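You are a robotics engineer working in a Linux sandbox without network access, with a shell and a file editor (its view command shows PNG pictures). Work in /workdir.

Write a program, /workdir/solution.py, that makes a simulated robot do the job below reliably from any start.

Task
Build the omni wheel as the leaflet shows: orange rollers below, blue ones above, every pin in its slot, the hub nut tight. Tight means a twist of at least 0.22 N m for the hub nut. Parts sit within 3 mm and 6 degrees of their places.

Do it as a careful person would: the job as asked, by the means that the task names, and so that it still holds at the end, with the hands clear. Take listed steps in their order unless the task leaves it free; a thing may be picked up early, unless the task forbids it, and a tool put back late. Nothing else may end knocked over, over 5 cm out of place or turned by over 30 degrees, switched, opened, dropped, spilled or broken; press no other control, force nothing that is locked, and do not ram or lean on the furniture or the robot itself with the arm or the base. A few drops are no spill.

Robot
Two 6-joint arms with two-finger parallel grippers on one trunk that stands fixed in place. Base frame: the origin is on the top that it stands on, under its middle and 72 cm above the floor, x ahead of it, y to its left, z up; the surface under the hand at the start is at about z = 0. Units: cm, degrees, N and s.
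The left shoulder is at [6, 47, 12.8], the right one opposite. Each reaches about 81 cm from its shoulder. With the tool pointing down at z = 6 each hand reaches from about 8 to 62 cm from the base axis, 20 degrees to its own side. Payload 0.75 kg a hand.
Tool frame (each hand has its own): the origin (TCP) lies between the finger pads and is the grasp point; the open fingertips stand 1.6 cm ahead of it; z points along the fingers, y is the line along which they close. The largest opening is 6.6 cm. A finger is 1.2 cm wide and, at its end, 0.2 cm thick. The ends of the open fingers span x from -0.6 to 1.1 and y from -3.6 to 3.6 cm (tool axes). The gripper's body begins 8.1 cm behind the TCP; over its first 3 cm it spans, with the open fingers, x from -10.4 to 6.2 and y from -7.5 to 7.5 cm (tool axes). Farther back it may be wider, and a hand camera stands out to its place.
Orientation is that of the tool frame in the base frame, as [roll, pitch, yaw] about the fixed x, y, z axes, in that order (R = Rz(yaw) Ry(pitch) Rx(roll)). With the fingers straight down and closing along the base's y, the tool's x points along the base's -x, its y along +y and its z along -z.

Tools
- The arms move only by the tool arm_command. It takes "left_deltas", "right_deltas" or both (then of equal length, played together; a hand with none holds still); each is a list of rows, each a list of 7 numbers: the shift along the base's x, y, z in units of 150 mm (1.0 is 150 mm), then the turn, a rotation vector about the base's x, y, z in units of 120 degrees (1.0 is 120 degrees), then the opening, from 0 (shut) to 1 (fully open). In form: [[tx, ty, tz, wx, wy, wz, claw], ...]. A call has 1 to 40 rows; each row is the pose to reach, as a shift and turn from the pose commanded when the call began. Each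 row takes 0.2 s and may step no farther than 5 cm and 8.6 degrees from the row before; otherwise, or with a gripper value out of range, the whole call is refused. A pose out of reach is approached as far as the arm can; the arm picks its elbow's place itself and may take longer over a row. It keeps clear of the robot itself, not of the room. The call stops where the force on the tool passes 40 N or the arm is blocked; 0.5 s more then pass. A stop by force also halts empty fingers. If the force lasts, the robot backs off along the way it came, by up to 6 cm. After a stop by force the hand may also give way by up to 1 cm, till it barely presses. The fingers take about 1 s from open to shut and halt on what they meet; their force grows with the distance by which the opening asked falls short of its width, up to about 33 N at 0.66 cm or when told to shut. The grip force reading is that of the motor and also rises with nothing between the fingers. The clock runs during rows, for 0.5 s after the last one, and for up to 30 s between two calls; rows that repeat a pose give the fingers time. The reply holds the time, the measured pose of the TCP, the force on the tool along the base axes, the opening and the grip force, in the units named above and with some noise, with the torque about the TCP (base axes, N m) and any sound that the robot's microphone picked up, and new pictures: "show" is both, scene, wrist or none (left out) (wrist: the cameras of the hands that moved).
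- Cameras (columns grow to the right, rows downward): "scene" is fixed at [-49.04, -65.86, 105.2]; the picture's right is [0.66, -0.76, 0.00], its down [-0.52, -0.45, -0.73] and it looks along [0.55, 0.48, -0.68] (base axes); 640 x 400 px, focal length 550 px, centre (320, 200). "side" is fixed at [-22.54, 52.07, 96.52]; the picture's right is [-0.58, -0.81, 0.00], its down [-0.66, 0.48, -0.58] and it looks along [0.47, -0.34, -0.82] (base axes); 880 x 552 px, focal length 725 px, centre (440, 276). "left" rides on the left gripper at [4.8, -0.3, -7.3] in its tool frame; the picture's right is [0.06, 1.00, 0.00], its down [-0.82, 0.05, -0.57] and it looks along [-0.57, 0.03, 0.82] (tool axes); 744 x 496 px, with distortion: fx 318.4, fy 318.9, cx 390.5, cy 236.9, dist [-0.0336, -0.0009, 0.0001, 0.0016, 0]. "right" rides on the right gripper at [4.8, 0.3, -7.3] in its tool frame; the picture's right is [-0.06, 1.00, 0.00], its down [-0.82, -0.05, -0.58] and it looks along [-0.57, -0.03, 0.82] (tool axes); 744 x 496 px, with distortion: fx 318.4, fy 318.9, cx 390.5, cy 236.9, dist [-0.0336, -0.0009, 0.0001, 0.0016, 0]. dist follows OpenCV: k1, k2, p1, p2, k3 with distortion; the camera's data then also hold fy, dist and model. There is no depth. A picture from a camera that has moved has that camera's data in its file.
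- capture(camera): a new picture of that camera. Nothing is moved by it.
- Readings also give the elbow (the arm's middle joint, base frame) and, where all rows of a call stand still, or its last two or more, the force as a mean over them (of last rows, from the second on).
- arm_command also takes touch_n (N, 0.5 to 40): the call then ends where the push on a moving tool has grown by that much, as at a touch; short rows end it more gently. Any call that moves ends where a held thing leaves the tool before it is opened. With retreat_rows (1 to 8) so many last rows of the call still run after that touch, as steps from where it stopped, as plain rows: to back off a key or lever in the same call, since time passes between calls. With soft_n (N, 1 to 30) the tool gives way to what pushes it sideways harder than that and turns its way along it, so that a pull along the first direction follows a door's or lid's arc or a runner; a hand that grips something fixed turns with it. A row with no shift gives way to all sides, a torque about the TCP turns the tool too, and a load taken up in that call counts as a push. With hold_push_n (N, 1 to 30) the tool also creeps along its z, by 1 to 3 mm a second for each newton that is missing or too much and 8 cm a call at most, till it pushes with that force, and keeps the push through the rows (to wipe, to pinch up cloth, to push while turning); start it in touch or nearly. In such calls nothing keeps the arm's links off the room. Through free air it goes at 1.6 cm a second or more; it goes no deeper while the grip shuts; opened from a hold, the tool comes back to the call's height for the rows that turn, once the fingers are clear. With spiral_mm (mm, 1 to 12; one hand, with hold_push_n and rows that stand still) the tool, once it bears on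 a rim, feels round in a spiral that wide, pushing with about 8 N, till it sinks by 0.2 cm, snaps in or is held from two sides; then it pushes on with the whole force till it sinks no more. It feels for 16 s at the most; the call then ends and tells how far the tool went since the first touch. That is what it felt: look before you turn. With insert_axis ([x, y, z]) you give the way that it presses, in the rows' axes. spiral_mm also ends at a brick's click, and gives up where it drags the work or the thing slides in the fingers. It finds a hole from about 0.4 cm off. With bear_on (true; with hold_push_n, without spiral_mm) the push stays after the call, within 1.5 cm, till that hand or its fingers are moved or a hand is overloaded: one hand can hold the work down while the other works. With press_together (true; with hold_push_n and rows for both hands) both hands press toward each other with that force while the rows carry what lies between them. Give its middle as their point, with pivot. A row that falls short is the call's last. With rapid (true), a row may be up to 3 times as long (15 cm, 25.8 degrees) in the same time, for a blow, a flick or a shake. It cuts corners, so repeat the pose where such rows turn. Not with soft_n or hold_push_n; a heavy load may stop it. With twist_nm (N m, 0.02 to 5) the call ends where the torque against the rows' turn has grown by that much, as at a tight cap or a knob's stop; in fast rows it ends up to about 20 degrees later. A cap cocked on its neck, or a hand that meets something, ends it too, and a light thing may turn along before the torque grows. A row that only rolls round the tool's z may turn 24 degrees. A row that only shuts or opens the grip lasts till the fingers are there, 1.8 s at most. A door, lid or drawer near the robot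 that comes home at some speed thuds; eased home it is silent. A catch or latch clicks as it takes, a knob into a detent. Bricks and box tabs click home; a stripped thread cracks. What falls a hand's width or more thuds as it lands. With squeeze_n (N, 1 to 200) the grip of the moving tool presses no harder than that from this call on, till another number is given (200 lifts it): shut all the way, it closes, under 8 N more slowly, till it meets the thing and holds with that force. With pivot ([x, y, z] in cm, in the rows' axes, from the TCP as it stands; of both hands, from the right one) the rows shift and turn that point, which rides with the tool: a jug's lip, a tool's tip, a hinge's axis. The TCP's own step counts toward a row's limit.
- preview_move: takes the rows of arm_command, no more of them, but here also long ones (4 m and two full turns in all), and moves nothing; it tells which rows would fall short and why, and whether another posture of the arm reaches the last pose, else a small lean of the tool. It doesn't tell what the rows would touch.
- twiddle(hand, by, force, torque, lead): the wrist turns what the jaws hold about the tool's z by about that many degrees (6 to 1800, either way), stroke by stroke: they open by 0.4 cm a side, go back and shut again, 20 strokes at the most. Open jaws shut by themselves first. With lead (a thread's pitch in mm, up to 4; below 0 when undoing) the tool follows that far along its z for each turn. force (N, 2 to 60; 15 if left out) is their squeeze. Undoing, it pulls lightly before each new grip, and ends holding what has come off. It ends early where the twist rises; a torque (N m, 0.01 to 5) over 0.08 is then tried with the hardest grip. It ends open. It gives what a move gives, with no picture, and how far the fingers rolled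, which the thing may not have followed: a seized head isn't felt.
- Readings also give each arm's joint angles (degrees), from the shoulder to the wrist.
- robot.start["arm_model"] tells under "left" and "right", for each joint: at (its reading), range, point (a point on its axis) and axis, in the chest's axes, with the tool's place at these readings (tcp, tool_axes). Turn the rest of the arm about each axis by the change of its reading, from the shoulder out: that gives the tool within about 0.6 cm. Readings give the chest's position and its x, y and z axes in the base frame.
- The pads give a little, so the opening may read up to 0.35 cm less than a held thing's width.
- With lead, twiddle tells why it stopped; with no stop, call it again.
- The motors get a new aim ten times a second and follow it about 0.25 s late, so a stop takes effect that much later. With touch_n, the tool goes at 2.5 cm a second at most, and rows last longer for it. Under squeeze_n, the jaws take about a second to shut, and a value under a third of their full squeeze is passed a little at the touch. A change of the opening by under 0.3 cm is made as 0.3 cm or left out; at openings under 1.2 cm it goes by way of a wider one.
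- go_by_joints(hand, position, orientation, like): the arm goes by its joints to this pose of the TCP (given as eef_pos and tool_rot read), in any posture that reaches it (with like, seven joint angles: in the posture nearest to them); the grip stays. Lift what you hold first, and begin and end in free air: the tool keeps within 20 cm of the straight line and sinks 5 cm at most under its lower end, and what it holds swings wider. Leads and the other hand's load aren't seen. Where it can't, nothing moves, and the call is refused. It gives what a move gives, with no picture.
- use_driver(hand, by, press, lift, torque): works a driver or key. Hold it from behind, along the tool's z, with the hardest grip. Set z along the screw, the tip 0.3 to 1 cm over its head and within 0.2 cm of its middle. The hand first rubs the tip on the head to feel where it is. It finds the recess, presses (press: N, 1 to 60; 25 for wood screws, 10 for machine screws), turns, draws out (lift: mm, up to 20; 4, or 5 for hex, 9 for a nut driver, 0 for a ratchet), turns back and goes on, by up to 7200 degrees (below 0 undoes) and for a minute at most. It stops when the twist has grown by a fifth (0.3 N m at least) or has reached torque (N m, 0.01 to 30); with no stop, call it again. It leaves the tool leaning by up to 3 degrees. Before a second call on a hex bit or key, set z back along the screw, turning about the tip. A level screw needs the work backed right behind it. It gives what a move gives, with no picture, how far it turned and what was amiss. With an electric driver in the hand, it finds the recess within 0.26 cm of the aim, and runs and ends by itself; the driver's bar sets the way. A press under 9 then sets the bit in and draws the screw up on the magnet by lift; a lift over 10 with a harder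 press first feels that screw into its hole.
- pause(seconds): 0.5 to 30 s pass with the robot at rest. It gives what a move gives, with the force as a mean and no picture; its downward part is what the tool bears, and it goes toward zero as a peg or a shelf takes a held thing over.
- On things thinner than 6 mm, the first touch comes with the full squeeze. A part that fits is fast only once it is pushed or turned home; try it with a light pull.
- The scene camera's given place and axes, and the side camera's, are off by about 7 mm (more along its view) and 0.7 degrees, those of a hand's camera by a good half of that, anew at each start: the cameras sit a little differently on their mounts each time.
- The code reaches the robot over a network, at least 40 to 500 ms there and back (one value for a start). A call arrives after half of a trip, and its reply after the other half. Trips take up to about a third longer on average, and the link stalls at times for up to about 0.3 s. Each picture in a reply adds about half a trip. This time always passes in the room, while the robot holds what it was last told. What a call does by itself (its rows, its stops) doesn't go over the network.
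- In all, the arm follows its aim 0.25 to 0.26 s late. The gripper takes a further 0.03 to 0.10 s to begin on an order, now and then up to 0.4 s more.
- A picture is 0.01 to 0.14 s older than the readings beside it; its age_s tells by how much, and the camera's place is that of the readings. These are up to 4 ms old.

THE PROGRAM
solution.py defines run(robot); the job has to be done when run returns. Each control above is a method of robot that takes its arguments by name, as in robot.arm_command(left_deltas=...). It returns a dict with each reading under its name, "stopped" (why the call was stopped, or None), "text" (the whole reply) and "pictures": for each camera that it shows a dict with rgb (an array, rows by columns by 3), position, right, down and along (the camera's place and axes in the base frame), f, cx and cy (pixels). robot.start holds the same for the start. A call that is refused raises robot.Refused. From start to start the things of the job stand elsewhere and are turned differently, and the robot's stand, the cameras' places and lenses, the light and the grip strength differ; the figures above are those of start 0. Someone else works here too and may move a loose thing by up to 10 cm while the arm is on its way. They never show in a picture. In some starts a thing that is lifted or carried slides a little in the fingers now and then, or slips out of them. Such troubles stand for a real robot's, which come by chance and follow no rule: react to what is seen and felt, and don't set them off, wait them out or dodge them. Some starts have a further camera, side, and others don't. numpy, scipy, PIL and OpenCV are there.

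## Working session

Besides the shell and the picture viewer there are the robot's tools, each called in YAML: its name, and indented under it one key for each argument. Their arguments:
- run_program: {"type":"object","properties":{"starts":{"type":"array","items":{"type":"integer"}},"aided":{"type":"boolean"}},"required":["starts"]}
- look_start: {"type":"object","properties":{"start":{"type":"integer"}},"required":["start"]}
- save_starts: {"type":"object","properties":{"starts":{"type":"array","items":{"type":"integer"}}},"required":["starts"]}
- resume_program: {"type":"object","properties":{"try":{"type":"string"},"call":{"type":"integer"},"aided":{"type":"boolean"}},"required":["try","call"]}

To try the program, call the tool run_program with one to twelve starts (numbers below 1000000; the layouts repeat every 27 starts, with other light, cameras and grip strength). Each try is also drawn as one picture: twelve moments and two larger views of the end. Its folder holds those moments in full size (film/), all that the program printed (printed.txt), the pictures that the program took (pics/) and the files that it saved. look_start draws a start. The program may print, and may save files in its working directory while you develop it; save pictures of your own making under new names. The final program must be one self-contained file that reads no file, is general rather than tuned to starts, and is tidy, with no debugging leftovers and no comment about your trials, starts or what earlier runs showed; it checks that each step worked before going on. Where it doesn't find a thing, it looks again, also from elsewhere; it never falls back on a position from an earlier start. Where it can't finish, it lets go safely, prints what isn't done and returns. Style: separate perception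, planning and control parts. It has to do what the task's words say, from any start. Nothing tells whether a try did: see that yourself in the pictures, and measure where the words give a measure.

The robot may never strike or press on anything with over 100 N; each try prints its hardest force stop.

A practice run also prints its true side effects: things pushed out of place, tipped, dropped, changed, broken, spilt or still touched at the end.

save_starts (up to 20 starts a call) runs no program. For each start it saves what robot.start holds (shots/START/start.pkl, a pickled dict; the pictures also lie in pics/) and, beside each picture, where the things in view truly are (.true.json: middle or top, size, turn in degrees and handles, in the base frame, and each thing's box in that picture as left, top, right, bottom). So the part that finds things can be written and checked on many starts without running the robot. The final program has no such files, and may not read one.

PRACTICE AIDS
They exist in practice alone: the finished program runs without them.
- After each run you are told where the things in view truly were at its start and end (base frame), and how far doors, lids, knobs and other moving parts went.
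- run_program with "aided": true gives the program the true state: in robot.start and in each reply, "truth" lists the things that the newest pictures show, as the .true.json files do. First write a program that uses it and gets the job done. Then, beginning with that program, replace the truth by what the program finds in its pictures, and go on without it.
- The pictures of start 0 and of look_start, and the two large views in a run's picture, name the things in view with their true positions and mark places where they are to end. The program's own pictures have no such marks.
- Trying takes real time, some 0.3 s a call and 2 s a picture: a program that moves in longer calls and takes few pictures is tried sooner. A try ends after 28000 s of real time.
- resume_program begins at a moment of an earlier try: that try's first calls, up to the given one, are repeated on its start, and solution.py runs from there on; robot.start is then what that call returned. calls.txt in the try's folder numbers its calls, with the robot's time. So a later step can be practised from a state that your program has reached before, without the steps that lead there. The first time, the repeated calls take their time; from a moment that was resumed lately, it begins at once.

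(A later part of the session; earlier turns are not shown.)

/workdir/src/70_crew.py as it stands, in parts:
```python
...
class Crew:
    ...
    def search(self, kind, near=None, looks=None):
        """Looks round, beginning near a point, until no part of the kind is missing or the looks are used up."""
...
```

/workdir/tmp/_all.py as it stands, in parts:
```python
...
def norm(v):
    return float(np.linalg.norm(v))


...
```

```bash
cd /workdir && cat src/50_plan.py src/55_grasp.py dev/dbg.py dev/lib.py dev/build.sh
```

```text
# ============================================================================
# Planning, part 1: clearance and routes
# ============================================================================

def robot_fixtures(arms):
    """The camera mast and the arms' bases, with the room that the robot keeps round them."""
    mast, base = Shape(), Shape()
    mast.add_round([(0, 6.2), (4, 6.2), (12, 5)])
    mast.add_round([(0, 4.0), (53, 4.0)], shift(0, 0, 7) @ turn("y", -17.7))
    base.add_round([(0, 11), (4, 11), (24, 9)])
    return [Thing("mast", np.eye(4), mast)] + [Thing("base", shift(*arm.shoulder[:2], 0), base) for arm in arms]


@functools.cache
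def gripper_balls(opening):
    """Balls (x, y, z, radius) in the tool frame that outline the fingers, the body, the camera and the wrist."""
    balls = []
    for back in (0, 0.3, 0.6, 1.0, 1.5, 2.1, 2.8, 3.6, 4.4, 5.2, 6.1, 7.1):
        for x in np.linspace(-0.2 - 0.37 * back, 0.87 + 0.23 * back, 3 + int(back / 1.5)):
            for y in np.linspace(0.08 * back, 0.2 + 0.33 * back + 0.2 * max(back - 5.2, 0), 2 + int(back / 3)):
                balls += [(x, side * (opening / 2 + y), 1.62 - back, 0.07 * back) for side in (-1, 1)]
    balls += [(x, y, -7.2, 1.2) for x in (-2, 0, 2) for y in np.linspace(-1, 1, 9) * (opening / 2 + 3.5)]
    balls += [(x, y, -9.3, 1.9) for x in np.linspace(-9.2, 5, 8) for y in np.linspace(-6.3, 6.3, 7)]
    balls += [(5.6, y, -8, 2.6) for y in (-1, 1)] + [(0, 0, z, 5) for z in (-14, -17, -20)]
    return np.array(balls)


class Planner:
    """Works out where the hands may go among the things of the scene."""

    def __init__(self, arms, scene):
        self.arms, self.scene, self.fixtures = arms, scene, robot_fixtures(arms)

    def clearance(self, arm, q, opening, load=None, ignore=(), limit=3.0):
        """Least distance from the arm and its load (a thing placed in the tool frame) to anything else."""
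        frames = chain(arm.root, q + arm.zeros)
        balls = gripper_balls(round(opening, 1))
        if load:
            balls = np.vstack([balls, np.c_[apply(load.T, load.shape.corners), np.zeros(len(load.shape.corners))]])
        forearm = np.linspace(frames[2][:3, 3], frames[4][:3, 3], 8)
        points, radii = np.vstack([apply(frames[6], balls[:, :3]), forearm]), np.r_[balls[:, 3], [4.5] * 8]
        least = min(limit, (points[:, 2] - radii).min())
        for thing in self.fixtures + self.scene.things:
            near = np.linalg.norm(points - thing.T[:3, 3], axis=1) < thing.shape.radius + radii + least
            if near.any() and thing not in ignore:
                least = min(least, (thing.shape.distances(apply(inv(thing.T), points[near])) - radii[near]).min())
        return least

    def route(self, arm, start, goal, opening, load=None):
        """Joint angles to pass through on a clear way to the goal, or None."""
        ends = [(arm.tool(q), self.clearance(arm, q, opening, load)) for q in (start, goal)]

        def is_clear(a, b):
            travel = jacobian(chain(arm.root, (a + b) / 2)) @ (b - a)
            for q in np.linspace(a, b, 2 + int(norm(travel[:3]) / 1.5 + norm(travel[3:]) / 8))[1:]:
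                needed = min(2.5, *[room - 0.15 + 0.2 * norm(arm.tool(q)[:3, 3] - T[:3, 3]) for T, room in ends])
                if self.clearance(arm, q, opening, load) < needed:
                    return False
            return True

        for vias in self.detours(arm, start, goal):
            if all(is_clear(a, b) for a, b in zip([start, *vias], [*vias, goal])):
                return [*vias, goal]
        return None

    @staticmethod
    def detours(arm, start, goal):
        """Ever higher and wider ways round."""
        def aside(q, height, inward=0.0):
            T = arm.tool(q)
            way = unit((arm.shoulder - T[:3, 3]) * (1, 1, 0))
            for pull in (0, 2, 4, 7, 11, -3, -7):
                moved = arm.joints(shift(way * (inward + pull) + (0, 0, max(height - T[2, 3], 0))) @ T)
                if moved is not None and abs(moved[5] - q[5]) < 90:
                    return moved
            return q

        yield []
        middle = (start + goal) / 2
        for height in (10, 13, 17, 22, 28):
            yield [aside(middle, height)]
            yield [aside(start, height), aside(goal, height)]
            for inward in (6, -6, 12):
                yield [aside(start, height), aside(middle, height, inward), aside(goal, height)]
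                yield [aside(start, height, inward), aside(goal, height, inward)]
        rng = np.random.default_rng(0)
        for _ in range(150):
            height = rng.uniform(10, 28)
            wandering = np.clip(middle + rng.normal(size=6) * (20, 10, 15, 10, 10, 60), JOINT_LOW, JOINT_HIGH)
            yield [aside(q, height, rng.normal(0, 4)) for q in (start, wandering, goal)]
# ============================================================================
# Planning, part 2: viewpoints, holds and who carries what
# ============================================================================

def looking(eye, target, camera_side):
    """Tool pose that has the camera at the eye and the target in the part of its picture that the fingers leave free."""
    z = unit(np.subtract(target, eye, dtype=float))
    x = unit(camera_side - z * np.dot(camera_side, z))
    return pose(np.c_[x, np.cross(z, x), z], eye) @ turn("y", 13) @ shift(-4.8, 0, 7.3)


def viewpoint(planner, arm, target, height, bearing=0.0, offset=(0.0, 0.0), load=None):
    """Joint angles for a look at a point of the table, or None.

    The eye is at the height, and at the offset (towards the shoulder, and across) from the point; the bearing turns the hand.
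    """
    target = np.r_[target[:2], 0.0]
    inward = unit((arm.shoulder - target) * (1, 1, 0))
    across = np.cross((0, 0, np.sign(arm.shoulder[1])), inward)
    for pull in range(0, 30, 2):
        for ahead in (0, 4, 8, -4):
            eye = target + inward * (offset[0] + pull) + across * offset[1] + (ahead, 0, height)
            turned = apply(turn("z", bearing * np.sign(arm.shoulder[1]) * (1 - pull / 50)), inward)
            q = arm.joints(looking(eye, target, turned))
            if q is not None and strain(q) < 3 and planner.clearance(arm, q, FULL_OPENING, load) > 2.5:
                return q
    return None


def strain(q):
    """Grows as joints near their ends, where a move could no longer be corrected."""
    room = np.minimum(q - JOINT_LOW, JOINT_HIGH - q)
    return float(np.sum(np.clip(1 - room / (10, 10, 30, 15, 12, 25), 0, 1) ** 2) * 8) + (100 if room.min() < 2.5 else 0)


@dataclass
class Hold:
    """A way to hold a part."""
    T: np.ndarray     # the part's pose in the tool frame
    width: float
    cost: float
    fits: bool        # whether the part can go into the wheel from this hold


def holds(kind):
    def hold(lean, depth, yaw, height, width, cost=0.0, fits=True, x=0.33):
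        T = shift(x, 0, 1.62 - depth) @ turn("y", 180 + lean) @ turn("z", yaw) @ shift(0, 0, -height)
        return Hold(T, width, cost + (lean / 15) ** 2, fits)

    leans = (0, 10, -10, 19, -19, 27, -27)
    if kind in ROLLERS:
        return ([hold(lean, 0.55, 0, 0, 2 * ROLLER_RADIUS) for lean in leans]
                + [hold(lean, 0.5, 90, 0, 2 * PIN_END, 6, False) for lean in leans])
    if kind == MIDDLE:
        return [hold(lean, 0.55, 90, 3.55, BOSS_WIDTH) for lean in leans]
    if kind == COVER:
        return [hold(lean, 0.55, 0, 1.78 + abs(lean) / 150, 2 * RING_RADIUS) for lean in leans]
    if kind == HUB:
        return [hold(lean, 0.7, 0, STUD_TOP - 0.4, 1.0) for lean in leans]
    return [hold(lean, 0.6, 0, 0.95, 2 * NUT_RADIUS, fits=lean == 0, x=0.33 if lean else 0.0) for lean in leans]


def symmetries(kind):
    """Turns of a part that leave it as it is."""
    if kind in ROLLERS:
        return [turn("z", flip) @ turn("x", roll) for flip in (0, 180) for roll in range(-30, 31, 5)]
    return [turn("z", yaw) for yaw in range(0, 360, 15 if kind == NUT else 60)]


@dataclass
class Stance:
    """The tool's pose at a part's place."""
    T: np.ndarray
    cost: float


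LOOK_BACK, LIFT, SPARE_TO_TAKE, SPARE_TO_LEAVE = 3.5, 3.0, 1.2, 0.7
NO_WAY = 1e3
HANDY_SPOT = np.array([26.0, 0.0])   # both hands reach it well


def backed(T, distance):
    return T @ shift(0, 0, -distance)


def best_stance(planner, arm, part, hold, spare, lift, near=None):
    """How the arm best has the part at its place in this hold, with the fingers opened by spare; None if it can't.

    The tool must be able to back off along itself, and to rise by the lift. A stance near a given one
    is preferred, and may then graze things.
    """
    options = []
    for turned in symmetries(part.kind):
        T = part.T @ turned @ inv(hold.T)
        q = arm.joints(T) if T[2, 2] < -0.8 else None
        if q is not None:
            change = 0 if near is None else norm(rotvec(inv(near) @ T)) / 5
            options.append((strain(q) + (tilt(T) / 15) ** 2 + abs(q[5]) / 200 + change, T, q))
    best, least = Stance(None, 40.0), 0.1 if near is None else -0.25
    opening = min(hold.width + spare, FULL_OPENING)
    for cost, T, q in sorted(options, key=lambda option: option[0]):
        ways = [(q, opening), *[(arm.joints(backed(T, d)), opening) for d in (1.5, LOOK_BACK)],
                *[(arm.joints(raised(T, h)), hold.width) for h in (lift / 2, lift)]]
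        if cost >= best.cost:
            break
        if any(way is None for way, _ in ways):
            continue
        cost += max(strain(way) for way, _ in ways) / 2
        room = 0.6
        for way, width in ways:
            if cost + 30 * (0.6 - room) ** 2 < best.cost and room > least:
                room = planner.clearance(arm, way, width, ignore=[part], limit=room)
        cost += 30 * (0.6 - room) ** 2
        if room > least and cost < best.cost:
            best = Stance(T, cost)
    return best if best.T is not None else None


@dataclass
class Seat:
    """A part's place on a plate of the wheel."""
    kind: str
    plate: Thing
    offset: np.ndarray

    @property
    def entry(self):
        """Height from which the part is lowered."""
        return {MIDDLE: 6.7, COVER: 4.1, NUT: 2.0}.get(self.kind, 1.65)

    @property
    def part(self):
        return Thing(self.kind, self.plate.T @ self.offset)

    def error(self, T):
        """Shift and turn of a part at T from this place, in the place's axes, by the nearest symmetry."""
        E = inv(self.part.T) @ T
        if self.kind in ROLLERS:
            axis = E[:3, 0] * np.sign(E[0, 0])
            return np.r_[E[:3, 3], 0, -math.degrees(math.asin(axis[2])), heading(axis)]
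        yaw = heading(E[:3, 0])
        return np.r_[E[:3, 3], rotvec(E @ turn("z", -yaw))[:2], 0 if self.kind == NUT else wrap(yaw, 60)]


def seats(plate, kind):
    if kind in ROLLERS:
        phase, top = (0, HUB_TOP) if kind == ORANGE else (30, MIDDLE_TOP)
        return [Seat(kind, plate, turn("z", phase + 60 * k) @ shift(SLOT_RADIUS, 0, top - SLOT_DEPTH) @ turn("z", 90))
                for k in range(6)]
    return [Seat(kind, plate, shift(0, 0, {MIDDLE: HUB_TOP, COVER: MIDDLE_TOP, NUT: COVER_TOP}[kind]))]


def free_seats(scene, kind):
    return [seat for seat in seats(scene.top, kind) if all(apart(seat.part.T, thing.T) > 2 for thing in scene.fitted(kind))]


@dataclass
class Carry:
    """One arm takes a part to its seat or, without a seat, to a spot from which it can go on."""
    part: Thing
    arm: Arm
    hold: Hold
    cost: float
    seat: Seat = None
    spot: np.ndarray = None


def ways_to_hold(planner, kind):
    return [(arm, hold) for arm in planner.arms for hold in holds(kind)]


def stance_costs(planner, part, spare, lift, fitting=False):
    """How awkward the part's place is for each arm and hold."""
    stances = [best_stance(planner, arm, part, hold, spare, lift) if hold.fits or not fitting else None
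               for arm, hold in ways_to_hold(planner, part.kind)]
    return np.array([stance.cost if stance else NO_WAY for stance in stances])


def seat_costs(planner, seats):
    return np.array([stance_costs(planner, seat.part, SPARE_TO_LEAVE, seat.entry + 0.5, True) for seat in seats])


def plan_carry(planner, parts, seats, failed=(), aside=False):
    """The next carry that gets one of the parts to a seat or nearer to it; None if there is none.

    Carries like those that have failed are shunned. With aside, the part is to go to a spot in any case.
    """
    ways = ways_to_hold(planner, parts[0].kind)
    extra = np.array([hold.cost for _, hold in ways])
    taking = np.array([stance_costs(planner, part, SPARE_TO_TAKE, LIFT) + extra for part in parts])
    for carry, (i, part), (k, (arm, hold)) in itertools.product(failed, enumerate(parts), enumerate(ways)):
        if carry.part.kind == part.kind and apart(carry.part.T, part.T) < 3 and carry.arm is arm:
            taking[i, k] += 3 if np.allclose(carry.hold.T, hold.T) else 1
    fitting = seat_costs(planner, seats)
    direct = taking[:, None] + fitting[None] + NO_WAY * aside
    i, j = min(zip(*linear_sum_assignment(np.minimum(direct.min(2), 30))), key=lambda pair: direct[pair].min())
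    k = direct[i, j].argmin()
    best = Carry(parts[i], *ways[k], direct[i, j, k], seat=seats[j]) if direct[i, j, k] < NO_WAY else None
    if best and best.cost < 14:
        return best
    i = taking.min(1).argmin() if best is None else i
    for spot in free_spots(planner, parts[i])[:40]:
        leaving = stance_costs(planner, parts[i].at(spot), SPARE_TO_TAKE, LIFT)
        first, second = taking[i] + leaving, leaving + fitting.min(0) + extra
        cost = first.min() + second.min() + 8
        if cost < (best.cost if best else NO_WAY):
            best = Carry(parts[i], *ways[first.argmin()], cost, spot=spot)
        if second.min() < fitting.min() + 4 and first.min() < taking[i].min() + 3:
            break
    return best


def plan_shift(planner, kind):
    """A carry that moves the wheel if the hands can hardly get at a free seat for the kind; else None."""
    scene = planner.scene
    hub, top = scene.wheel[0], scene.top.T

    def worst():
        return seat_costs(planner, free_seats(scene, kind)).min(1).max()

    best, least = None, worst() - 4
    if least < 7:
        return None
    taking = stance_costs(planner, hub, SPARE_TO_TAKE, LIFT) + [hold.cost for _, hold in ways_to_hold(planner, HUB)]
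    start, way = hub.T, HANDY_SPOT - hub.T[:2, 3]
    for distance in np.arange(0, min(norm(way) + 1, 16), 2.0):
        moved = shift(*(distance * unit(way)), 0) @ start
        rim = apply(moved, ring(RIM_RADIUS, 1.0, 24))
        if distance and any(thing.shape.distances(apply(inv(thing.T), rim)).min() < 1.5 for thing in scene.others(*scene.wheel)):
            break
        for yaw in (0, 20, -20):
            scene.move_wheel(moved @ turn("z", yaw) @ inv(start) @ top)
            both = taking + stance_costs(planner, hub, SPARE_TO_TAKE, LIFT)
            cost = max(worst(), both.min() / 2) + distance / 3
            if cost < least:
                best, least = Carry(hub, *ways_to_hold(planner, HUB)[both.argmin()], cost, spot=hub.T), cost
        scene.move_wheel(top)
        if least < 5 + distance / 3:
            break
    return best


def free_spots(planner, part, around=HANDY_SPOT, spacing=3.0):
    """Poses in which the part could lie clear of everything, the nearest to a point first."""
    reach = np.linalg.norm(part.shape.corners[:, :2], axis=1).max()
    points = np.array([(x, y, 1.0) for x in np.arange(8, 50, spacing) for y in np.arange(-57, 58, spacing)])
    for thing in planner.fixtures + planner.scene.others(part):
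        spare = 4.0 if thing in planner.scene.wheel else 1.8
        points = points[thing.shape.distances(apply(inv(thing.T), points)) > reach + spare]
    height = SURFACE + (ROLLER_RADIUS if part.kind in ROLLERS else 0.0)
    points = sorted(points, key=lambda p: norm(p[:2] - around))
    return [shift(x, y, height) @ turn("z", yaw) for x, y, _ in points for yaw in ((90, 0) if part.kind in ROLLERS else (0,))]


def upright(arm, point, spin=0.0):
    """Joint angles that have the tool at the point, straight down, with the wrist at that spin."""
    q = arm.joints(shift(point) @ turn("z", heading(point - arm.shoulder)) @ DOWN)
    return None if q is None else np.r_[q[:5], spin]


def spin_range(planner, arm, q):
    """Between which angles the wrist can spin from q without meeting anything but the wheel."""
    def is_clear(spin):
        return planner.clearance(arm, np.r_[q[:5], spin], FULL_OPENING, ignore=planner.scene.wheel) > 0.8

    return [[q[5], *itertools.takewhile(is_clear, np.linspace(q[5], end, 20))][-1] for end in (-155, 155)]
import pickle, time, io
np.set_printoptions(suppress=True,linewidth=220,precision=2)
DBG=dict(robot=None,fits=[],t0=time.time(),calls=0,save=True,scenes=[])
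def dbg(*a):
    if a[0]=="  go" and a[3] and norm(a[6])<0.7: return
    r=DBG['robot']
    print(f"[{DBG['calls']} {DBG.get('time',0):.0f}]",*[round(float(x),2) if isinstance(x,float) else x for x in a])
def pack_view(v):
    return dict(jpg=cv2.imencode('.jpg',v.rgb,[cv2.IMWRITE_JPEG_QUALITY,97,cv2.IMWRITE_JPEG_SAMPLING_FACTOR,cv2.IMWRITE_JPEG_SAMPLING_FACTOR_444])[1],f=v.f,centre=v.centre,dist=v.dist,T=v.T,q=v.q,opening=v.opening,side=v.arm.side,tool=v.tool,shoulder=v.arm.shoulder,mount=v.arm.given_mount,errors=v.arm.errors)
def dbg_fit(tag,view,found,prior,others):
    if not hasattr(view,'packed'): view.packed=pack_view(view)
    e=to_vector(inv(prior.T)@found.T)
    dbg(f"   #{len(DBG['fits'])}",tag,found.kind[:6],f"sup {found.support:.2f} n {found.count} moved",e)
    DBG['fits'].append(dict(tag=tag,view=view.packed,kind=found.kind,T=found.T,prior=prior.T,support=found.support,count=found.count,others=[(o.kind,o.T) for o in others],truth=DBG.get('truth'),call=DBG['calls']))
def dbg_state(crew):
    return dict(things=[(t.kind,t.T,t.support,t.count) for t in crew.scene.things],wheel=[crew.scene.things.index(t) for t in crew.scene.wheel],call=DBG['calls'],
        hands=[dict(side=h.side,shoulder=h.arm.shoulder,mount=h.arm.given_mount,errors=h.arm.errors,aim=h.aim,trim=h.trim.copy(),way=h.way,claw=h.claw,trim_known=h.trim_known,q=h.q,load=h.load and (h.load.kind,h.load.T)) for h in crew.hands])
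def dbg_scene(crew,views=()):
    DBG['scenes'].append(dict(dbg_state(crew),views=[pack_view(v) for v in views]))
    if len(views)>1: dbg('scene',{k[:3]:len(crew.scene.loose(k)) for k in SHAPES})
def dbg_save(): pickle.dump(dict(moves=DBG.get('moves'),fits=DBG['fits'],scenes=DBG['scenes'],truth0=DBG.get('truth0')),open('log.pkl','wb'))
class Spy:
    def __init__(self,robot): self._r=robot; self.start=robot.start; self.Refused=robot.Refused; DBG['robot']=robot; DBG['truth0']=robot.start.get('truth')
    def __getattr__(self,name):
        f=getattr(self._r,name)
        def g(**k):
            r=f(**k); DBG['calls']+=1
            if 'time_s' in r: DBG['time']=r['time_s']
            if r.get('truth'): DBG['truth']=r['truth']
            if r.get('stopped'): dbg('   STOPPED',name,r['stopped'])
            return r
        return g
def dbg_end(): dbg_save(); print('real',round(time.time()-DBG['t0'])); print('='*DBG.get('pad',1500))
def dbg_restore(robot,run,call):
    import glob
    L=pickle.load(open(sorted(glob.glob(f'/workdir/runs/{run}*'))[-1]+'/log.pkl','rb')); d=[s for s in L['scenes'] if s['call']==call][-1]
    crew=Builder.__new__(Builder); crew.hands=[]; crew.tight=False; crew.failed=[]; DBG['calls']=call
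    crew.scene=sc=Scene(); sc.things=[Thing(k,T,None,s,c) for k,T,s,c in d['things']]; sc.wheel=[sc.things[i] for i in d['wheel']]
    for h in d['hands']:
        a=Arm(h['side'],h['shoulder'],h['mount']); a.correct(h['errors']); H=Hand.__new__(Hand); H.robot,H.arm,H.side=robot,a,a.side; H.note(robot.start)
        H.aim,H.trim,H.way,H.claw,H.trim_known=h['aim'],h['trim'],h['way'],h['claw'],h['trim_known']; H.load=h['load'] and Thing(*h['load']); crew.hands.append(H)
    crew.planner=Planner([h.arm for h in crew.hands],sc)
    return crew
import glob, pickle, sys, os, json, time
sys.path.insert(0,'/workdir/dev')
from mont import montage
_src=''.join(open(f).read()+'\n\n' for f in sorted(glob.glob('/workdir/src/[0-9]*.py'))+['/workdir/dev/dbg.py'])
open('/workdir/tmp/_all.py','w').write(_src)
exec(compile(_src,'/workdir/tmp/_all.py','exec'))
np.set_printoptions(suppress=True,linewidth=200,precision=2)
def overlay(view,items,scale=3,gam=0.7,crop=True,flip=True,pad=15,occl=True):
    im=(255*(view.rgb[...,::-1]/255.)**gam).astype(np.uint8)
    im=cv2.resize(im,None,fx=scale,fy=scale,interpolation=cv2.INTER_CUBIC); allp=[]
    for k,it in enumerate(items):
        shape,T=it.shape,it.T; others=[o for o in items if o is not it] if occl else ()
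        p,t=visible_edges(view,shape,T,others)
        if not len(p): continue
        uv=(view.pixels(apply(T,p))[0]+0.5)*scale-0.5; allp.append(uv)
        for u in uv: cv2.circle(im,(int(u[0]*16),int(u[1]*16)),int(16*max(0.6,scale/3)),[(0,0,255),(0,255,0),(255,0,255),(255,255,0)][k%4],-1,cv2.LINE_AA,4)
    if crop and allp:
        a=np.vstack(allp); lo=np.maximum(a.min(0)-pad*scale,0).astype(int); hi=(a.max(0)+pad*scale).astype(int)
        im=im[lo[1]:hi[1],lo[0]:hi[0]]
    return np.ascontiguousarray(im[::-1,::-1] if flip else im)
def load(run,name='log.pkl'):
    d=sorted(glob.glob(f'/workdir/runs/{run}*'))[-1] if run else sorted(glob.glob('/workdir/runs/*'))[-1]
    return pickle.load(open(f'{d}/{name}','rb'))
def load8(run):
    d=pickle.load(open(f'/workdir/runs/{run}/log.pkl','rb')); arms={}; V=[]
    for l in d['log']:
        if l['name']=='scene': v=View(l['pic'])
        else:
            arms.setdefault(l['side'],Arm(l['side'],l['shoulder'],l['mount'])); v=HandView(l['pic'],arms[l['side']],l['q'],l['opening'])
        v.name=l['name']; V.append(v)
    return arms,V,d['truth']
def tpose(t): return shift(*t['centre'][:2],t['foot_top_z'][0])@turn('z',t['yaw'])
def cal8(run):
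    arms,V,truth=load8(run)
    for a,e in zip(arms.values(),pickle.load(open('/workdir/tmp/cal008.pkl','rb'))[run]): a.correct(e)
    for v in V:
        if v.name!='scene': v.place()
    return arms,V,truth
def flat_img(v,frame,low,high,scale):
    x,y=(np.arange(a,b,1/scale) for a,b in zip(low,high)); g=apply(frame,np.stack(np.meshgrid(x,y,[0.]),-1).reshape(-1,3))
    im=v.sample(v.rgb,v.pixels(g)[0]).reshape(len(y),len(x),3)[...,::-1].copy(); return im

def unpack_view(d,arm=None):
    if arm is None: arm=Arm(d['side'],d['shoulder'],d['mount']); arm.correct(d['errors'])
    T=d['T']; pic=dict(rgb=cv2.imdecode(d['jpg'],1),f=d['f'][0],fy=d['f'][1],cx=d['centre'][0],cy=d['centre'][1],dist=d['dist'],right=T[:3,0],down=T[:3,1],along=T[:3,2],position=T[:3,3])
    return HandView(pic,arm,d['q'],d['opening'])
def unpack_scene(d):
    sc=Scene(); sc.things=[Thing(k,T,None,s,c) for k,T,s,c in d['things']]; sc.wheel=[sc.things[i] for i in d['wheel']]; arms=[]
    for h in d['hands']: a=Arm(h['side'],h['shoulder'],h['mount']); a.correct(h['errors']); arms.append(a)
    return sc,arms
def show_fits(run,idx,out='/workdir/tmp/a.png',cols=3,scale=1.0,crop=False,prior=False):
    L=load(run) if isinstance(run,str) else run; ims=[]; labs=[]
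    for i in idx:
        f=L['fits'][i]; v=unpack_view(f['view']); v.blockers+=[Thing(k,T) for k,T in f['others']]
        ims.append(overlay(v,[Thing(f['kind'],f['T'])]+([Thing(f['kind'],f['prior'])] if prior else []),scale,crop=crop,occl=False)); labs.append(f"#{i} {f['tag']} {f['support']:.2f}")
    montage(ims,cols,out,1.0,labs)
#!/bin/bash
# usage: build.sh [dev files, comma separated] -> solution.py ; without any: the final program
cd /workdir
python3 - "$1" <<'PY'
import glob,sys
dev=sys.argv[1]
files=sorted(glob.glob('src/[0-9]*.py'))+(['dev/dbg.py']+[d for d in dev.split(',') if d!='-'] if dev else [])
text='\n\n\n'.join(open(f).read().strip('\n') for f in files)+'\n'
if not dev: text=''.join(l for l in text.splitlines(True) if not l.rstrip().endswith('#DBG'))
open('solution.py','w').write(text)
PY
python3 -c "import ast;ast.parse(open('/workdir/solution.py').read())"
```

```bash
cd /workdir && grep -n "" runs/021_start8/printed.txt | grep -E "^\S*\[(3[4-9][0-9]|40[0-2]) " | cut -c1-260 | tail -70
```

```text
293:[341 753]   stroke 0.05 -0.7 0.08 3.85
294:[342 756]   stroke 155.0 154.2 0.01 3.83
295:[347 763]    #165 wheel cover  sup 0.74 n 372 moved [-0.11  0.13  0.05 -0.03 -0.03 -1.64]
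296:[347 763]    #166 refit hub nu sup 0.62 n 167 moved [ 0.03 -0.04 -0.14  0.   -0.28 -0.  ]
297:[347 763]   RESULT True [ 0.04 -0.04  0.33  0.   -0.28  0.  ]
298:[350 771]   stroke 0.15 -0.4 0.06 3.87
299:[351 774]   stroke 155.0 154.2 0.08 3.85
300:[356 781]    #167 wheel cover  sup 0.76 n 317 moved [-0.09  0.11 -0.05  0.04  0.08 -1.84]
301:[356 781]    #168 refit hub nu sup 0.65 n 166 moved [-0.01 -0.01 -0.12  0.72  0.11 -0.  ]
302:[356 781]   RESULT True [ 0.   -0.01  0.2   0.72  0.11  0.  ]
303:[358 787]   stroke -0.05 -1.1 0.04 3.91
304:[359 790]   stroke 155.0 154.3 0.03 3.91
305:[364 797]    #169 wheel cover  sup 0.75 n 304 moved [-0.03  0.03 -0.   -0.08 -0.02 -0.37]
306:[364 797]    #170 refit hub nu sup 0.61 n 166 moved [ 0.01 -0.02 -0.13  0.8  -0.21  0.  ]
307:[364 797]   RESULT True [ 0.01 -0.02  0.08  0.8  -0.21  0.  ]
308:[367 805]   stroke 0.25 -0.6 0.04 3.83
309:[368 808]   stroke 155.0 154.2 0.11 3.83
310:[373 816]    #171 wheel cover  sup 0.74 n 309 moved [ 0.01  0.01  0.   -0.06 -0.13 -0.35]
311:[373 816]    #172 refit hub nu sup 0.60 n 125 moved [-0.03 -0.14 -0.02 -1.43  1.34  0.02]
312:[373 816]   RESULT True [-0.03 -0.14  0.06 -1.43  1.34  0.  ]
313:[376 823]   stroke 0.0 -2.6 0.46 3.92
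314:[377 825]   tight 8.0 0.4 0.31
315:[378 827]   tight 14.0 1.1 0.42
316:[379 829]   tight 20.0 3.0 0.22
317:[380 831]    STOPPED arm_command stopped in row 7 (left hand): the held thing left the tool; the commanded pose is now the measured one
318:[380 831]   stroke 155.0 88.0 -0.02 0.0
319:[385 839]    #173 wheel cover  sup 0.11 n 298 moved [-0.02  0.13 -0.14 -0.62 -0.03  1.45]
320:[385 839]    #174 refind cover  sup 0.73 n 366 moved [ 1.44  5.46  0.06  0.08  0.55 26.86]
321:[385 839]    #175 refit hub nu sup 0.71 n 124 moved [-0.17 -0.14 -0.03 -1.33  0.8  -0.  ]
322:[385 839]   RESULT True [-0.16 -0.14  0.03 -1.33  0.8   0.  ]
323:[388 848]    STOPPED arm_command stopped in row 8 (left hand): the held thing left the tool; the commanded pose is now the measured one
324:[388 848]   stroke -0.1 -47.8 -0.05 0.0
325:[390 852]   stroke 155.0 154.3 -0.02 0.0
326:[395 860]    #176 wheel cover  sup 0.08 n 299 moved [-0.1   0.07 -0.15  0.34 -0.01  1.91]
327:[395 860]    #177 refind cover  sup 0.71 n 332 moved [ 5.11 -2.64 -0.1   0.95  0.6   4.43]
328:[395 860]    #178 refit hub nu sup 0.00 n 0 moved [0. 0. 0. 0. 0. 0.]
329:[395 860]   RESULT False [ 0.   -0.    0.03  0.    0.    0.  ]
330:[397 865] SETBACK the nut isn't on the stud
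331:[399 869]   search hub nut left (30, 3)
332:[401 871]   search hub nut left (12, 7)
```

View /workdir/runs/021_start8/film.png

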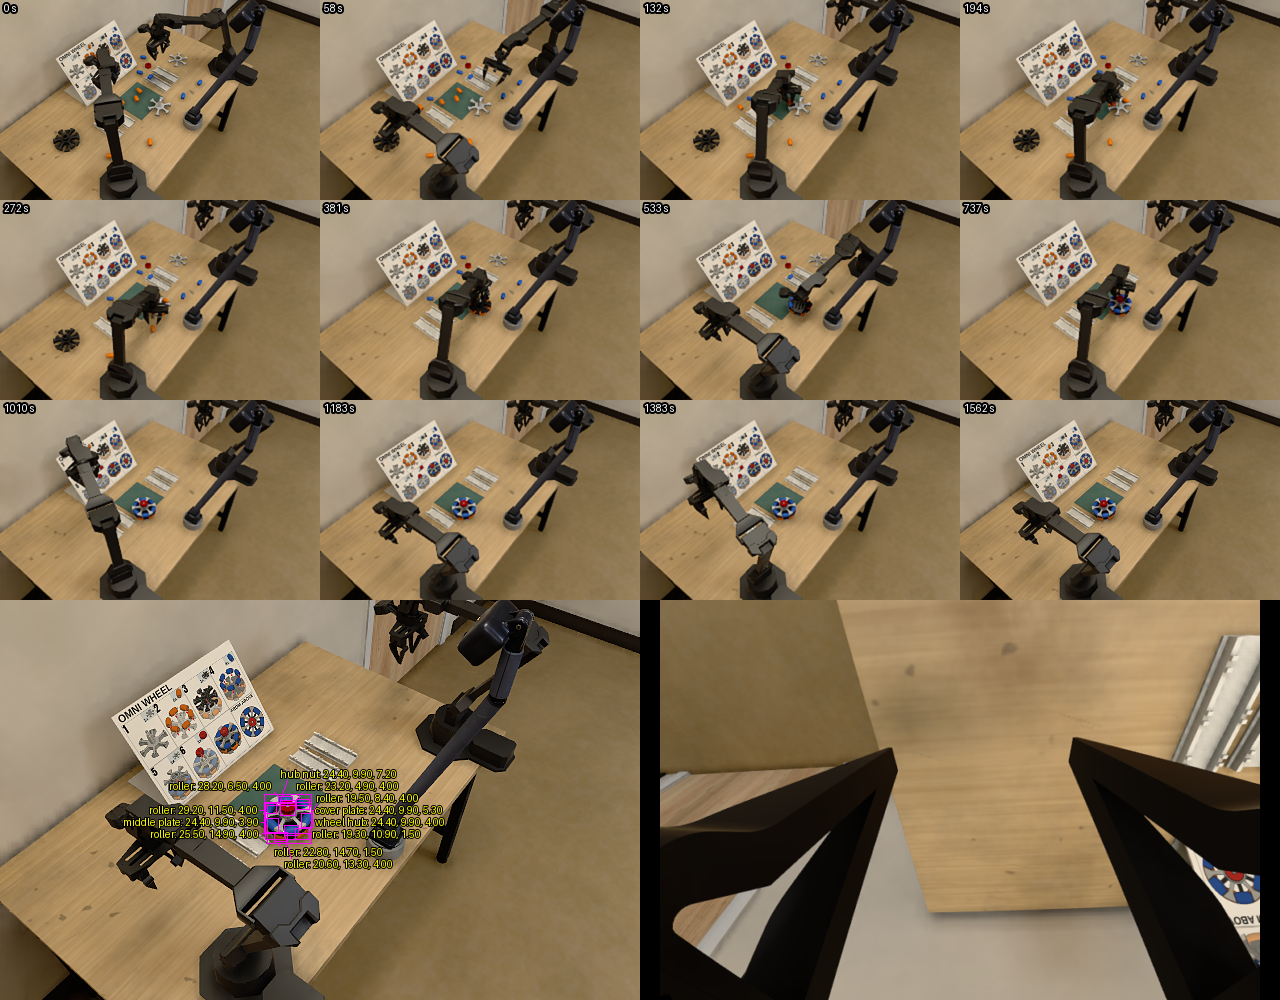

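```bash
cd /workdir && for d in runs/020_* runs/021_*; do echo -n "$(basename $d): "; grep -E "  stroke |  tight " $d/printed.txt | awk '{ if ($3=="stroke") printf "%s ", $6; else printf "[P%d %s %s] ", $4,$5,$6 }'; echo; done; echo; grep -c "slipped out" runs/01[5-9]_*/printed.txt runs/02*/printed.txt | grep -v ":0"; for d in runs/020_* runs/021_*; do echo -n "$(basename $d): "; grep -A1 "refit hub nu" $d/printed.txt | grep RESULT | awk '{gsub(/[\[\]]/," "); printf "%s ", $7}'; echo; done
```

```text
020_start12: 0.03 0.06 0.05 0.05 0.06 0.11 0.02 0.04 0.02 0.01 0.06 0.07 0.01 0.43 [P8 0.7 0.37] [P14 2.1 0.4] [P20 3.0 0.56] 
020_start19: 0.06 0.05 0.05 0.02 0.07 0.09 0.08 0.07 0.08 0.02 0.1 0.06 0.36 [P8 0.6 0.44] 
020_start21: 0.04 0.08 0.03 0.03 0.03 0.1 0.04 0.04 0.03 0.08 0.06 0.02 0.06 0.15 0.5 [P8 0.3 0.49] 
020_start4: 0.05 0.02 0.1 -0.01 0.12 0.02 0.07 0.02 -0.01 0.04 0.03 0.07 0.04 0.23 [P8 1.0 0.28] [P14 2.2 0.35] [P20 3.5 0.37] 0.33 [P8 0.6 0.41] [P14 0.9 0.62] 
021_start0: 0.05 0.01 0.04 -0.01 0.04 -0.02 0.1 0.04 0.05 0.06 0.08 -0.02 0.03 0.42 [P8 0.3 0.48] 
021_start1: 0.04 0.01 0.04 0.06 0.04 0.02 0.06 0.06 0.03 0.04 0.07 0.05 0.07 0.15 0.36 [P8 0.5 0.36] [P14 1.6 0.4] [P20 2.6 0.47] 
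021_start2: 0.04 0.0 0.06 0.1 0.09 0.02 0.04 0.03 0.0 0.03 0.07 -0.01 0.04 0.43 [P8 0.4 0.51] 
021_start3: 0.09 0.08 0.05 0.1 0.09 0.03 0.06 0.07 0.03 0.07 0.04 0.1 0.01 0.24 [P8 0.9 0.28] [P14 1.8 0.4] [P20 3.3 0.4] 0.66 [P8 0.4 0.45] 
021_start5: 0.11 0.01 0.04 0.09 0.02 0.07 -0.01 0.03 0.07 0.08 0.0 0.08 0.03 0.35 [P8 0.9 0.36] [P14 2.7 0.26] [P20 4.1 0.51] 
021_start6: 0.03 0.11 0.02 0.05 0.0 0.04 0.09 0.05 0.06 -0.03 0.08 -0.02 0.01 0.48 [P8 0.1 0.44] 
021_start7: 0.05 -0.01 0.06 0.03 0.01 0.06 0.04 0.02 0.05 0.01 0.04 0.03 0.07 0.26 [P8 0.5 0.38] [P14 1.7 0.41] [P20 3.1 0.43] 
021_start8: 0.07 0.05 0.06 0.03 0.05 0.08 0.01 0.06 0.08 0.04 0.03 0.04 0.11 0.46 [P8 0.4 0.31] [P14 1.1 0.42] [P20 3.0 0.22] -0.02 -0.05 -0.02 

runs/021_start3/printed.txt:1
runs/021_start5/printed.txt:1
020_start12: 0.67 0.7 0.57 0.41 0.31 0.19 0.08 0.04 
020_start19: 0.75 0.67 0.55 0.42 0.26 0.16 0.03 0.01 
020_start21: 0.84 0.78 0.63 0.49 0.38 0.27 0.15 0.04 -0.11 
020_start4: 0.87 0.73 0.64 0.48 0.35 0.21 0.07 0.01 -0.07 
021_start0: 0.87 0.78 0.63 0.5 0.37 0.25 0.13 -0.02 -0.05 
021_start1: 0.76 0.73 0.6 0.46 0.34 0.22 0.08 0.06 0.02 
021_start2: 0.78 0.68 0.61 0.47 0.31 0.2 0.09 0.04 -0.05 
021_start3: 0.85 0.74 0.58 0.51 0.37 0.22 0.07 0.02 -0.09 
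021_start5: 0.89 0.74 0.59 0.49 0.36 0.21 0.11 0.05 0.03 
021_start6: 0.81 0.7 0.6 0.44 0.28 0.21 0.06 -0.14 -0.22 
021_start7: 0.72 0.73 0.61 0.48 0.36 0.24 0.11 0.01 0.02 
021_start8: 0.77 0.69 0.62 0.46 0.33 0.2 0.08 0.06 0.03 0.03 
```

```bash
cd /workdir && for d in runs/020_* runs/021_*; do echo "$(basename $d): $(grep '  gripped' $d/printed.txt | tail -1)"; done; grep -h " load " runs/02[01]_*/printed.txt | python3 -c "
import sys,re,numpy as np
rows=[]
for l in sys.stdin:
    m=re.search(r'load (.{6}) sup (\S+) n (\d+) moved \[(.*)\]',l)
    if m: rows.append((m[1],float(m[2]),np.array(m[4].split(),float)))
for k in set(r[0] for r in rows):
    v=np.array([r[2] for r in rows if r[0]==k]); s=np.array([r[1] for r in rows if r[0]==k])
    print(k,len(v),'sup min',s.min().round(2),'shift pct',np.percentile(np.linalg.norm(v[:,:3],axis=1),[50,90,99,100]).round(2),'turn',np.percentile(np.linalg.norm(v[:,3:],axis=1),[50,90,99,100]).round(1))
"; sed -n 1,12p runs/021_start3/calls.txt | cut -c1-200; grep -n "" runs/021_start3/printed.txt | grep -E "\[(14[2-9]|15[0-9]|16[0-9]|17[0-9]) " | cut -c1-200
```

```text
020_start12: [365 739]   gripped 3.86 21.5
020_start19: [329 689]   gripped 3.87 32.4
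020_start21: [475 991]   gripped 3.84 31.9
020_start4: [309 649]   gripped 3.88 33.0
021_start0: [304 631]   gripped 3.85 33.2
021_start1: [317 682]   gripped 3.89 31.9
021_start2: [290 660]   gripped 3.91 27.2
021_start3: [333 706]   gripped 3.9 32.8
021_start5: [367 783]   gripped 3.92 27.7
021_start6: [343 738]   gripped 3.92 26.6
021_start7: [301 596]   gripped 3.9 33.2
021_start8: [316 705]   gripped 3.8 33.1
cover  28 sup min 0.61 shift pct [0.01 0.03 0.08 0.1 ] turn [0.1 0.2 5.6 7.5]
middle 32 sup min 0.63 shift pct [0.   0.03 0.05 0.05] turn [0.  0.2 0.4 0.4]
hub nu 30 sup min 0.56 shift pct [0.04 0.1  0.23 0.25] turn [0.6 1.2 1.7 1.8]
blue r 254 sup min 0.54 shift pct [0.05 0.12 0.21 0.3 ] turn [1.  1.9 4.2 4.9]
orange 255 sup min 0.6 shift pct [0.05 0.11 0.17 0.2 ] turn [0.8 1.9 5.1 7.5]
1 2.8 s arm_command
2 4.9 s arm_command
3 5.0 s capture
4 6.8 s arm_command
5 6.9 s capture
6 8.6 s arm_command
7 8.7 s capture
8 11.5 s arm_command
9 13.9 s arm_command
10 14.1 s capture
11 15.9 s arm_command
12 16.0 s capture
99:[142 328]    #53 wheel hub sup 0.75 n 417 moved [ 0.01 -0.01 -0.06 -1.19  0.98  0.39]
100:[142 328]    #54 refit orange sup 0.83 n 122 moved [-0.03  0.01 -0.13 -0.   -0.46  0.31]
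101:[142 328]   RESULT True [-0.04 -0.02 -0.16  0.    0.72 -0.08]
102:[142 328] CARRY middle plate [41.53 48.74 -0.01] left lean 0.0 cost 0.3 seat [16.73  7.02  1.76]
103:[144 332]    #55 wheel hub sup 0.76 n 464 moved [ 0.   -0.    0.05 -0.09  0.01 -0.05]
104:[144 332]    #56 refit orange sup 0.89 n 106 moved [ 0.01  0.03  0.02  0.    0.85 -0.3 ]
105:[144 332]   RESULT True [ 0.01  0.03  0.02  0.    0.85 -0.3 ]
106:[144 332]    #57 refit orange sup 0.87 n 73 moved [-0.01  0.04  0.    0.    0.75 -1.32]
107:[144 332]   RESULT True [-0.01  0.04  0.    0.    0.75 -1.32]
108:[144 332]    #58 refit orange sup 0.91 n 107 moved [ 0.04 -0.01 -0.32  0.    1.59 -0.04]
109:[144 332]   RESULT True [ 0.04 -0.01 -0.32  0.    1.59 -0.04]
110:[144 332]    #59 refit orange sup 0.84 n 136 moved [-0.03  0.09  0.03 -0.01 -2.18  0.54]
111:[144 332]   RESULT True [-0.03  0.09  0.03  0.   -2.18  0.54]
112:[144 332]    #60 refit orange sup 0.79 n 139 moved [ 0.    0.11  0.07 -0.   -1.71  1.27]
113:[144 332]   RESULT True [ 0.    0.11  0.07  0.   -1.71  1.27]
114:[144 332]    #61 refit orange sup 0.94 n 107 moved [-0.01 -0.08 -0.28  0.    2.28 -0.86]
115:[144 332]   RESULT True [-0.01 -0.08 -0.28  0.    2.28 -0.86]
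116:[146 337]    #62 refit middle sup 0.78 n 1013 moved [-0.04 -0.08  0.03 -0.04  0.12 -0.01]
117:[148 342]   at grip [-0.04  0.04  0.14  0.02  0.03  0.03] tilt 0.14
118:[149 343]   gripped 2.91 33.2
119:[150 345]    STOPPED arm_command stopped in row 7 (left hand): the held thing left the tool; the commanded pose is now the measured one
120:[150 345] SETBACK the middle plate slipped out of the fingers
121:[152 348]   search middle plate left (30, 50)
122:[152 348] CARRY middle plate [41.29 48.71 -0.13] left lean 10.0 cost 2.51 seat [16.73  7.02  1.81]
123:[154 353]    #63 wheel hub sup 0.78 n 469 moved [ 0.   -0.01 -0.01 -0.01 -0.01  0.  ]
124:[154 353]    #64 refit orange sup 0.87 n 105 moved [ 0.04  0.03  0.06 -0.    0.15 -0.06]
125:[154 353]   RESULT True [ 0.04  0.03  0.06  0.    0.15 -0.06]
126:[154 353]    #65 refit orange sup 0.80 n 103 moved [ 0.04  0.02  0.21  0.03 -2.83 -2.52]
127:[154 353]   RESULT True [ 0.04  0.02  0.21  0.   -2.83 -2.52]
128:[154 353]    #66 refit orange sup 0.89 n 108 moved [ 0.04 -0.01 -0.31  0.    0.9   0.19]
129:[154 353]   RESULT True [ 0.04 -0.01 -0.31  0.    0.9   0.19]
130:[154 353]    #67 refit orange sup 0.85 n 132 moved [-0.08  0.08  0.   -0.01  4.6  -1.72]
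131:[154 353]   RESULT True [-0.08  0.08  0.    0.    4.6  -1.72]
132:[154 353]    #68 refit orange sup 0.81 n 127 moved [ 0.05  0.1   0.05  0.01 -4.01  1.11]
133:[154 353]   RESULT True [ 0.05  0.1   0.05  0.   -4.01  1.11]
134:[154 353]    #69 refit orange sup 0.93 n 106 moved [-0.02 -0.08 -0.28 -0.    3.17 -1.42]
135:[154 353]   RESULT True [-0.02 -0.08 -0.28  0.    3.17 -1.42]
136:[156 359]    #70 refit middle sup 0.79 n 1024 moved [ 0.    0.    0.15 -0.05 -0.31  0.01]
137:[158 363]   at grip [-0.11  0.03  0.03 -0.02  0.04  0.17] tilt 10.02
138:[159 364]   gripped 2.91 33.0
139:[162 369]    #71 load middle sup 0.82 n 782 moved [0.01 0.01 0.   0.07 0.03 0.1 ]
140:[162 369]    #72 wheel hub sup 0.75 n 457 moved [-0.04  0.05 -0.06  0.01  0.16 -0.11]
141:[165 374]    #73 load middle sup 0.81 n 782 moved [ 0.    0.    0.    0.01 -0.02  0.  ]
142:[165 374]    #74 wheel hub sup 0.94 n 26 moved [ 0.02 -0.02 -0.01 -0.08 -0.    0.64]
143:[165 374]   hover error [ 0.15 -0.2   6.66  0.09  0.09 -0.09] tilt 8.27
144:[168 379]    #75 load middle sup 0.80 n 782 moved [-0.    0.    0.    0.01  0.   -0.  ]
145:[168 379]    #76 wheel hub sup 1.00 n 23 moved [ 0.02 -0.05  0.02 -0.02  0.04  0.88]
146:[168 379]   hover error [ 0.21 -0.05  6.52  0.37 -0.08 -0.27] tilt 8.26
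147:[173 388]    #77 load middle sup 0.81 n 782 moved [ 0.   -0.   -0.   -0.01 -0.    0.01]
148:[173 388]    #78 wheel hub sup 0.94 n 27 moved [ 0.01 -0.02 -0.01 -0.08 -0.01  0.58]
149:[173 388]   hover error [ 0.17 -0.16  6.75 -0.05  0.13  0.04] tilt 8.27
150:[175 391]    #79 load middle sup 0.81 n 782 moved [ 0.   -0.   -0.   -0.    0.01 -0.  ]
151:[175 391]    #80 wheel hub sup 0.94 n 29 moved [ 0.02 -0.03 -0.   -0.03 -0.02  0.39]
152:[175 391]   hover error [ 0.15 -0.19  6.71 -0.13 -0.16  0.06] tilt 8.28
153:[176 394]   gate 3.3 0 [ 0.03 -0.    2.82 -0.03  0.1   0.09]
154:[177 397]   gate 0.0 0 [-0.03 -0.07 -0.03 -0.24  0.31  0.17]
```

```bash
cd /workdir && grep -l "left the tool" runs/*/printed.txt; grep -n "" runs/021_start5/printed.txt | grep -E "\[(30[0-9]|31[0-5]) " | grep -v "RESULT\|refit blue" | cut -c1-220; sed -n 300,308p runs/021_start5/calls.txt; ls runs | sed 's/_.*//' | uniq -c | tr '\n' ' '; grep -h " load " runs/02[01]_*/printed.txt | awk '{print}' | python3 -c "
import sys,re,numpy as np
for l in sys.stdin:
    m=re.search(r'load (.{6}) sup (\S+) n (\d+) moved \[(.*)\]',l)
    v=np.array(m[4].split(),float)
    if np.linalg.norm(v[:3])>0.2 or np.linalg.norm(v[3:])>4.5: print(l.strip())
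"
```

```text
runs/021_start3/printed.txt
runs/021_start5/printed.txt
runs/021_start8/printed.txt
241:[301 650]    #136 refit cover  sup 0.85 n 590 moved [ 0.1  -0.06 -0.01 -0.37 -0.19 -0.02]
242:[303 654]   at grip [-0.    0.07  0.1   0.18  0.19  0.  ] tilt 18.81
243:[304 656]   gripped 4.55 27.7
244:[306 660]    STOPPED arm_command stopped in row 4 (right hand): the held thing left the tool; the commanded pose is now the measured one
245:[306 660]   go right 1 False [15.88 -3.2  10.2 ] miss [ -2.26 -13.21  -2.23] stopped in row 4 (right hand): the held thing left the tool; the commanded pose is now the measured one
246:[306 660] SETBACK the cover plate slipped out of the fingers
247:[308 664]   search cover plate right (12, 7)
248:[308 664] CARRY cover plate [ 14.64 -11.19  -0.06] left lean 10.0 cost 1.73 seat [32.15  9.8   4.36]
249:[311 672]    #137 wheel middle sup 0.69 n 622 moved [-0.05 -0.05 -0.1   0.03 -0.08  0.17]
262:[313 675]    #144 refit cover  sup 0.82 n 559 moved [ 0.07  0.12 -0.04 -0.64 -2.12 -0.01]
300 649.6 s arm_command
301 649.7 s capture
302 651.7 s arm_command
303 653.7 s arm_command
304 655.5 s arm_command
305 657.7 s arm_command
306 659.7 s arm_command
307 664.0 s arm_command
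308 664.1 s capture
      1 003       1 004       1 005       3 006       2 007       8 008       1 009       2 010       2 011       2 012       2 013       2 014       2 015       2 016       1 017       1 018       1 019       4 020       8 021 [148 327]    #54 load orange sup 0.82 n 120 moved [ 0.01 -0.01  0.03 -0.   -5.73 -1.4 ]
[44 136]    #5 load orange sup 0.78 n 119 moved [-0.01  0.    0.04  0.   -5.18 -0.5 ]
[427 898]    #200 load blue r sup 0.74 n 115 moved [-0.13  0.02  0.27  0.01  4.37  0.56]
[461 960]    #222 load hub nu sup 0.63 n 158 moved [ 0.1   0.02 -0.23  0.62  0.23  0.  ]
[277 581]    #134 load cover  sup 0.74 n 470 moved [ 0.1   0.02 -0.01 -0.09 -7.01  2.75]
[259 565]    #119 load blue r sup 0.88 n 116 moved [-0.1  -0.02  0.27 -0.    4.9  -0.29]
[122 264]    #50 load orange sup 0.64 n 122 moved [ 0.02 -0.    0.08 -0.    4.98  0.14]
[222 455]    #112 load blue r sup 0.76 n 121 moved [-0.06  0.04  0.21 -0.    0.81  0.77]
[115 294]    #42 load orange sup 0.86 n 122 moved [-0.03  0.01  0.13  0.    7.5   0.1 ]
```

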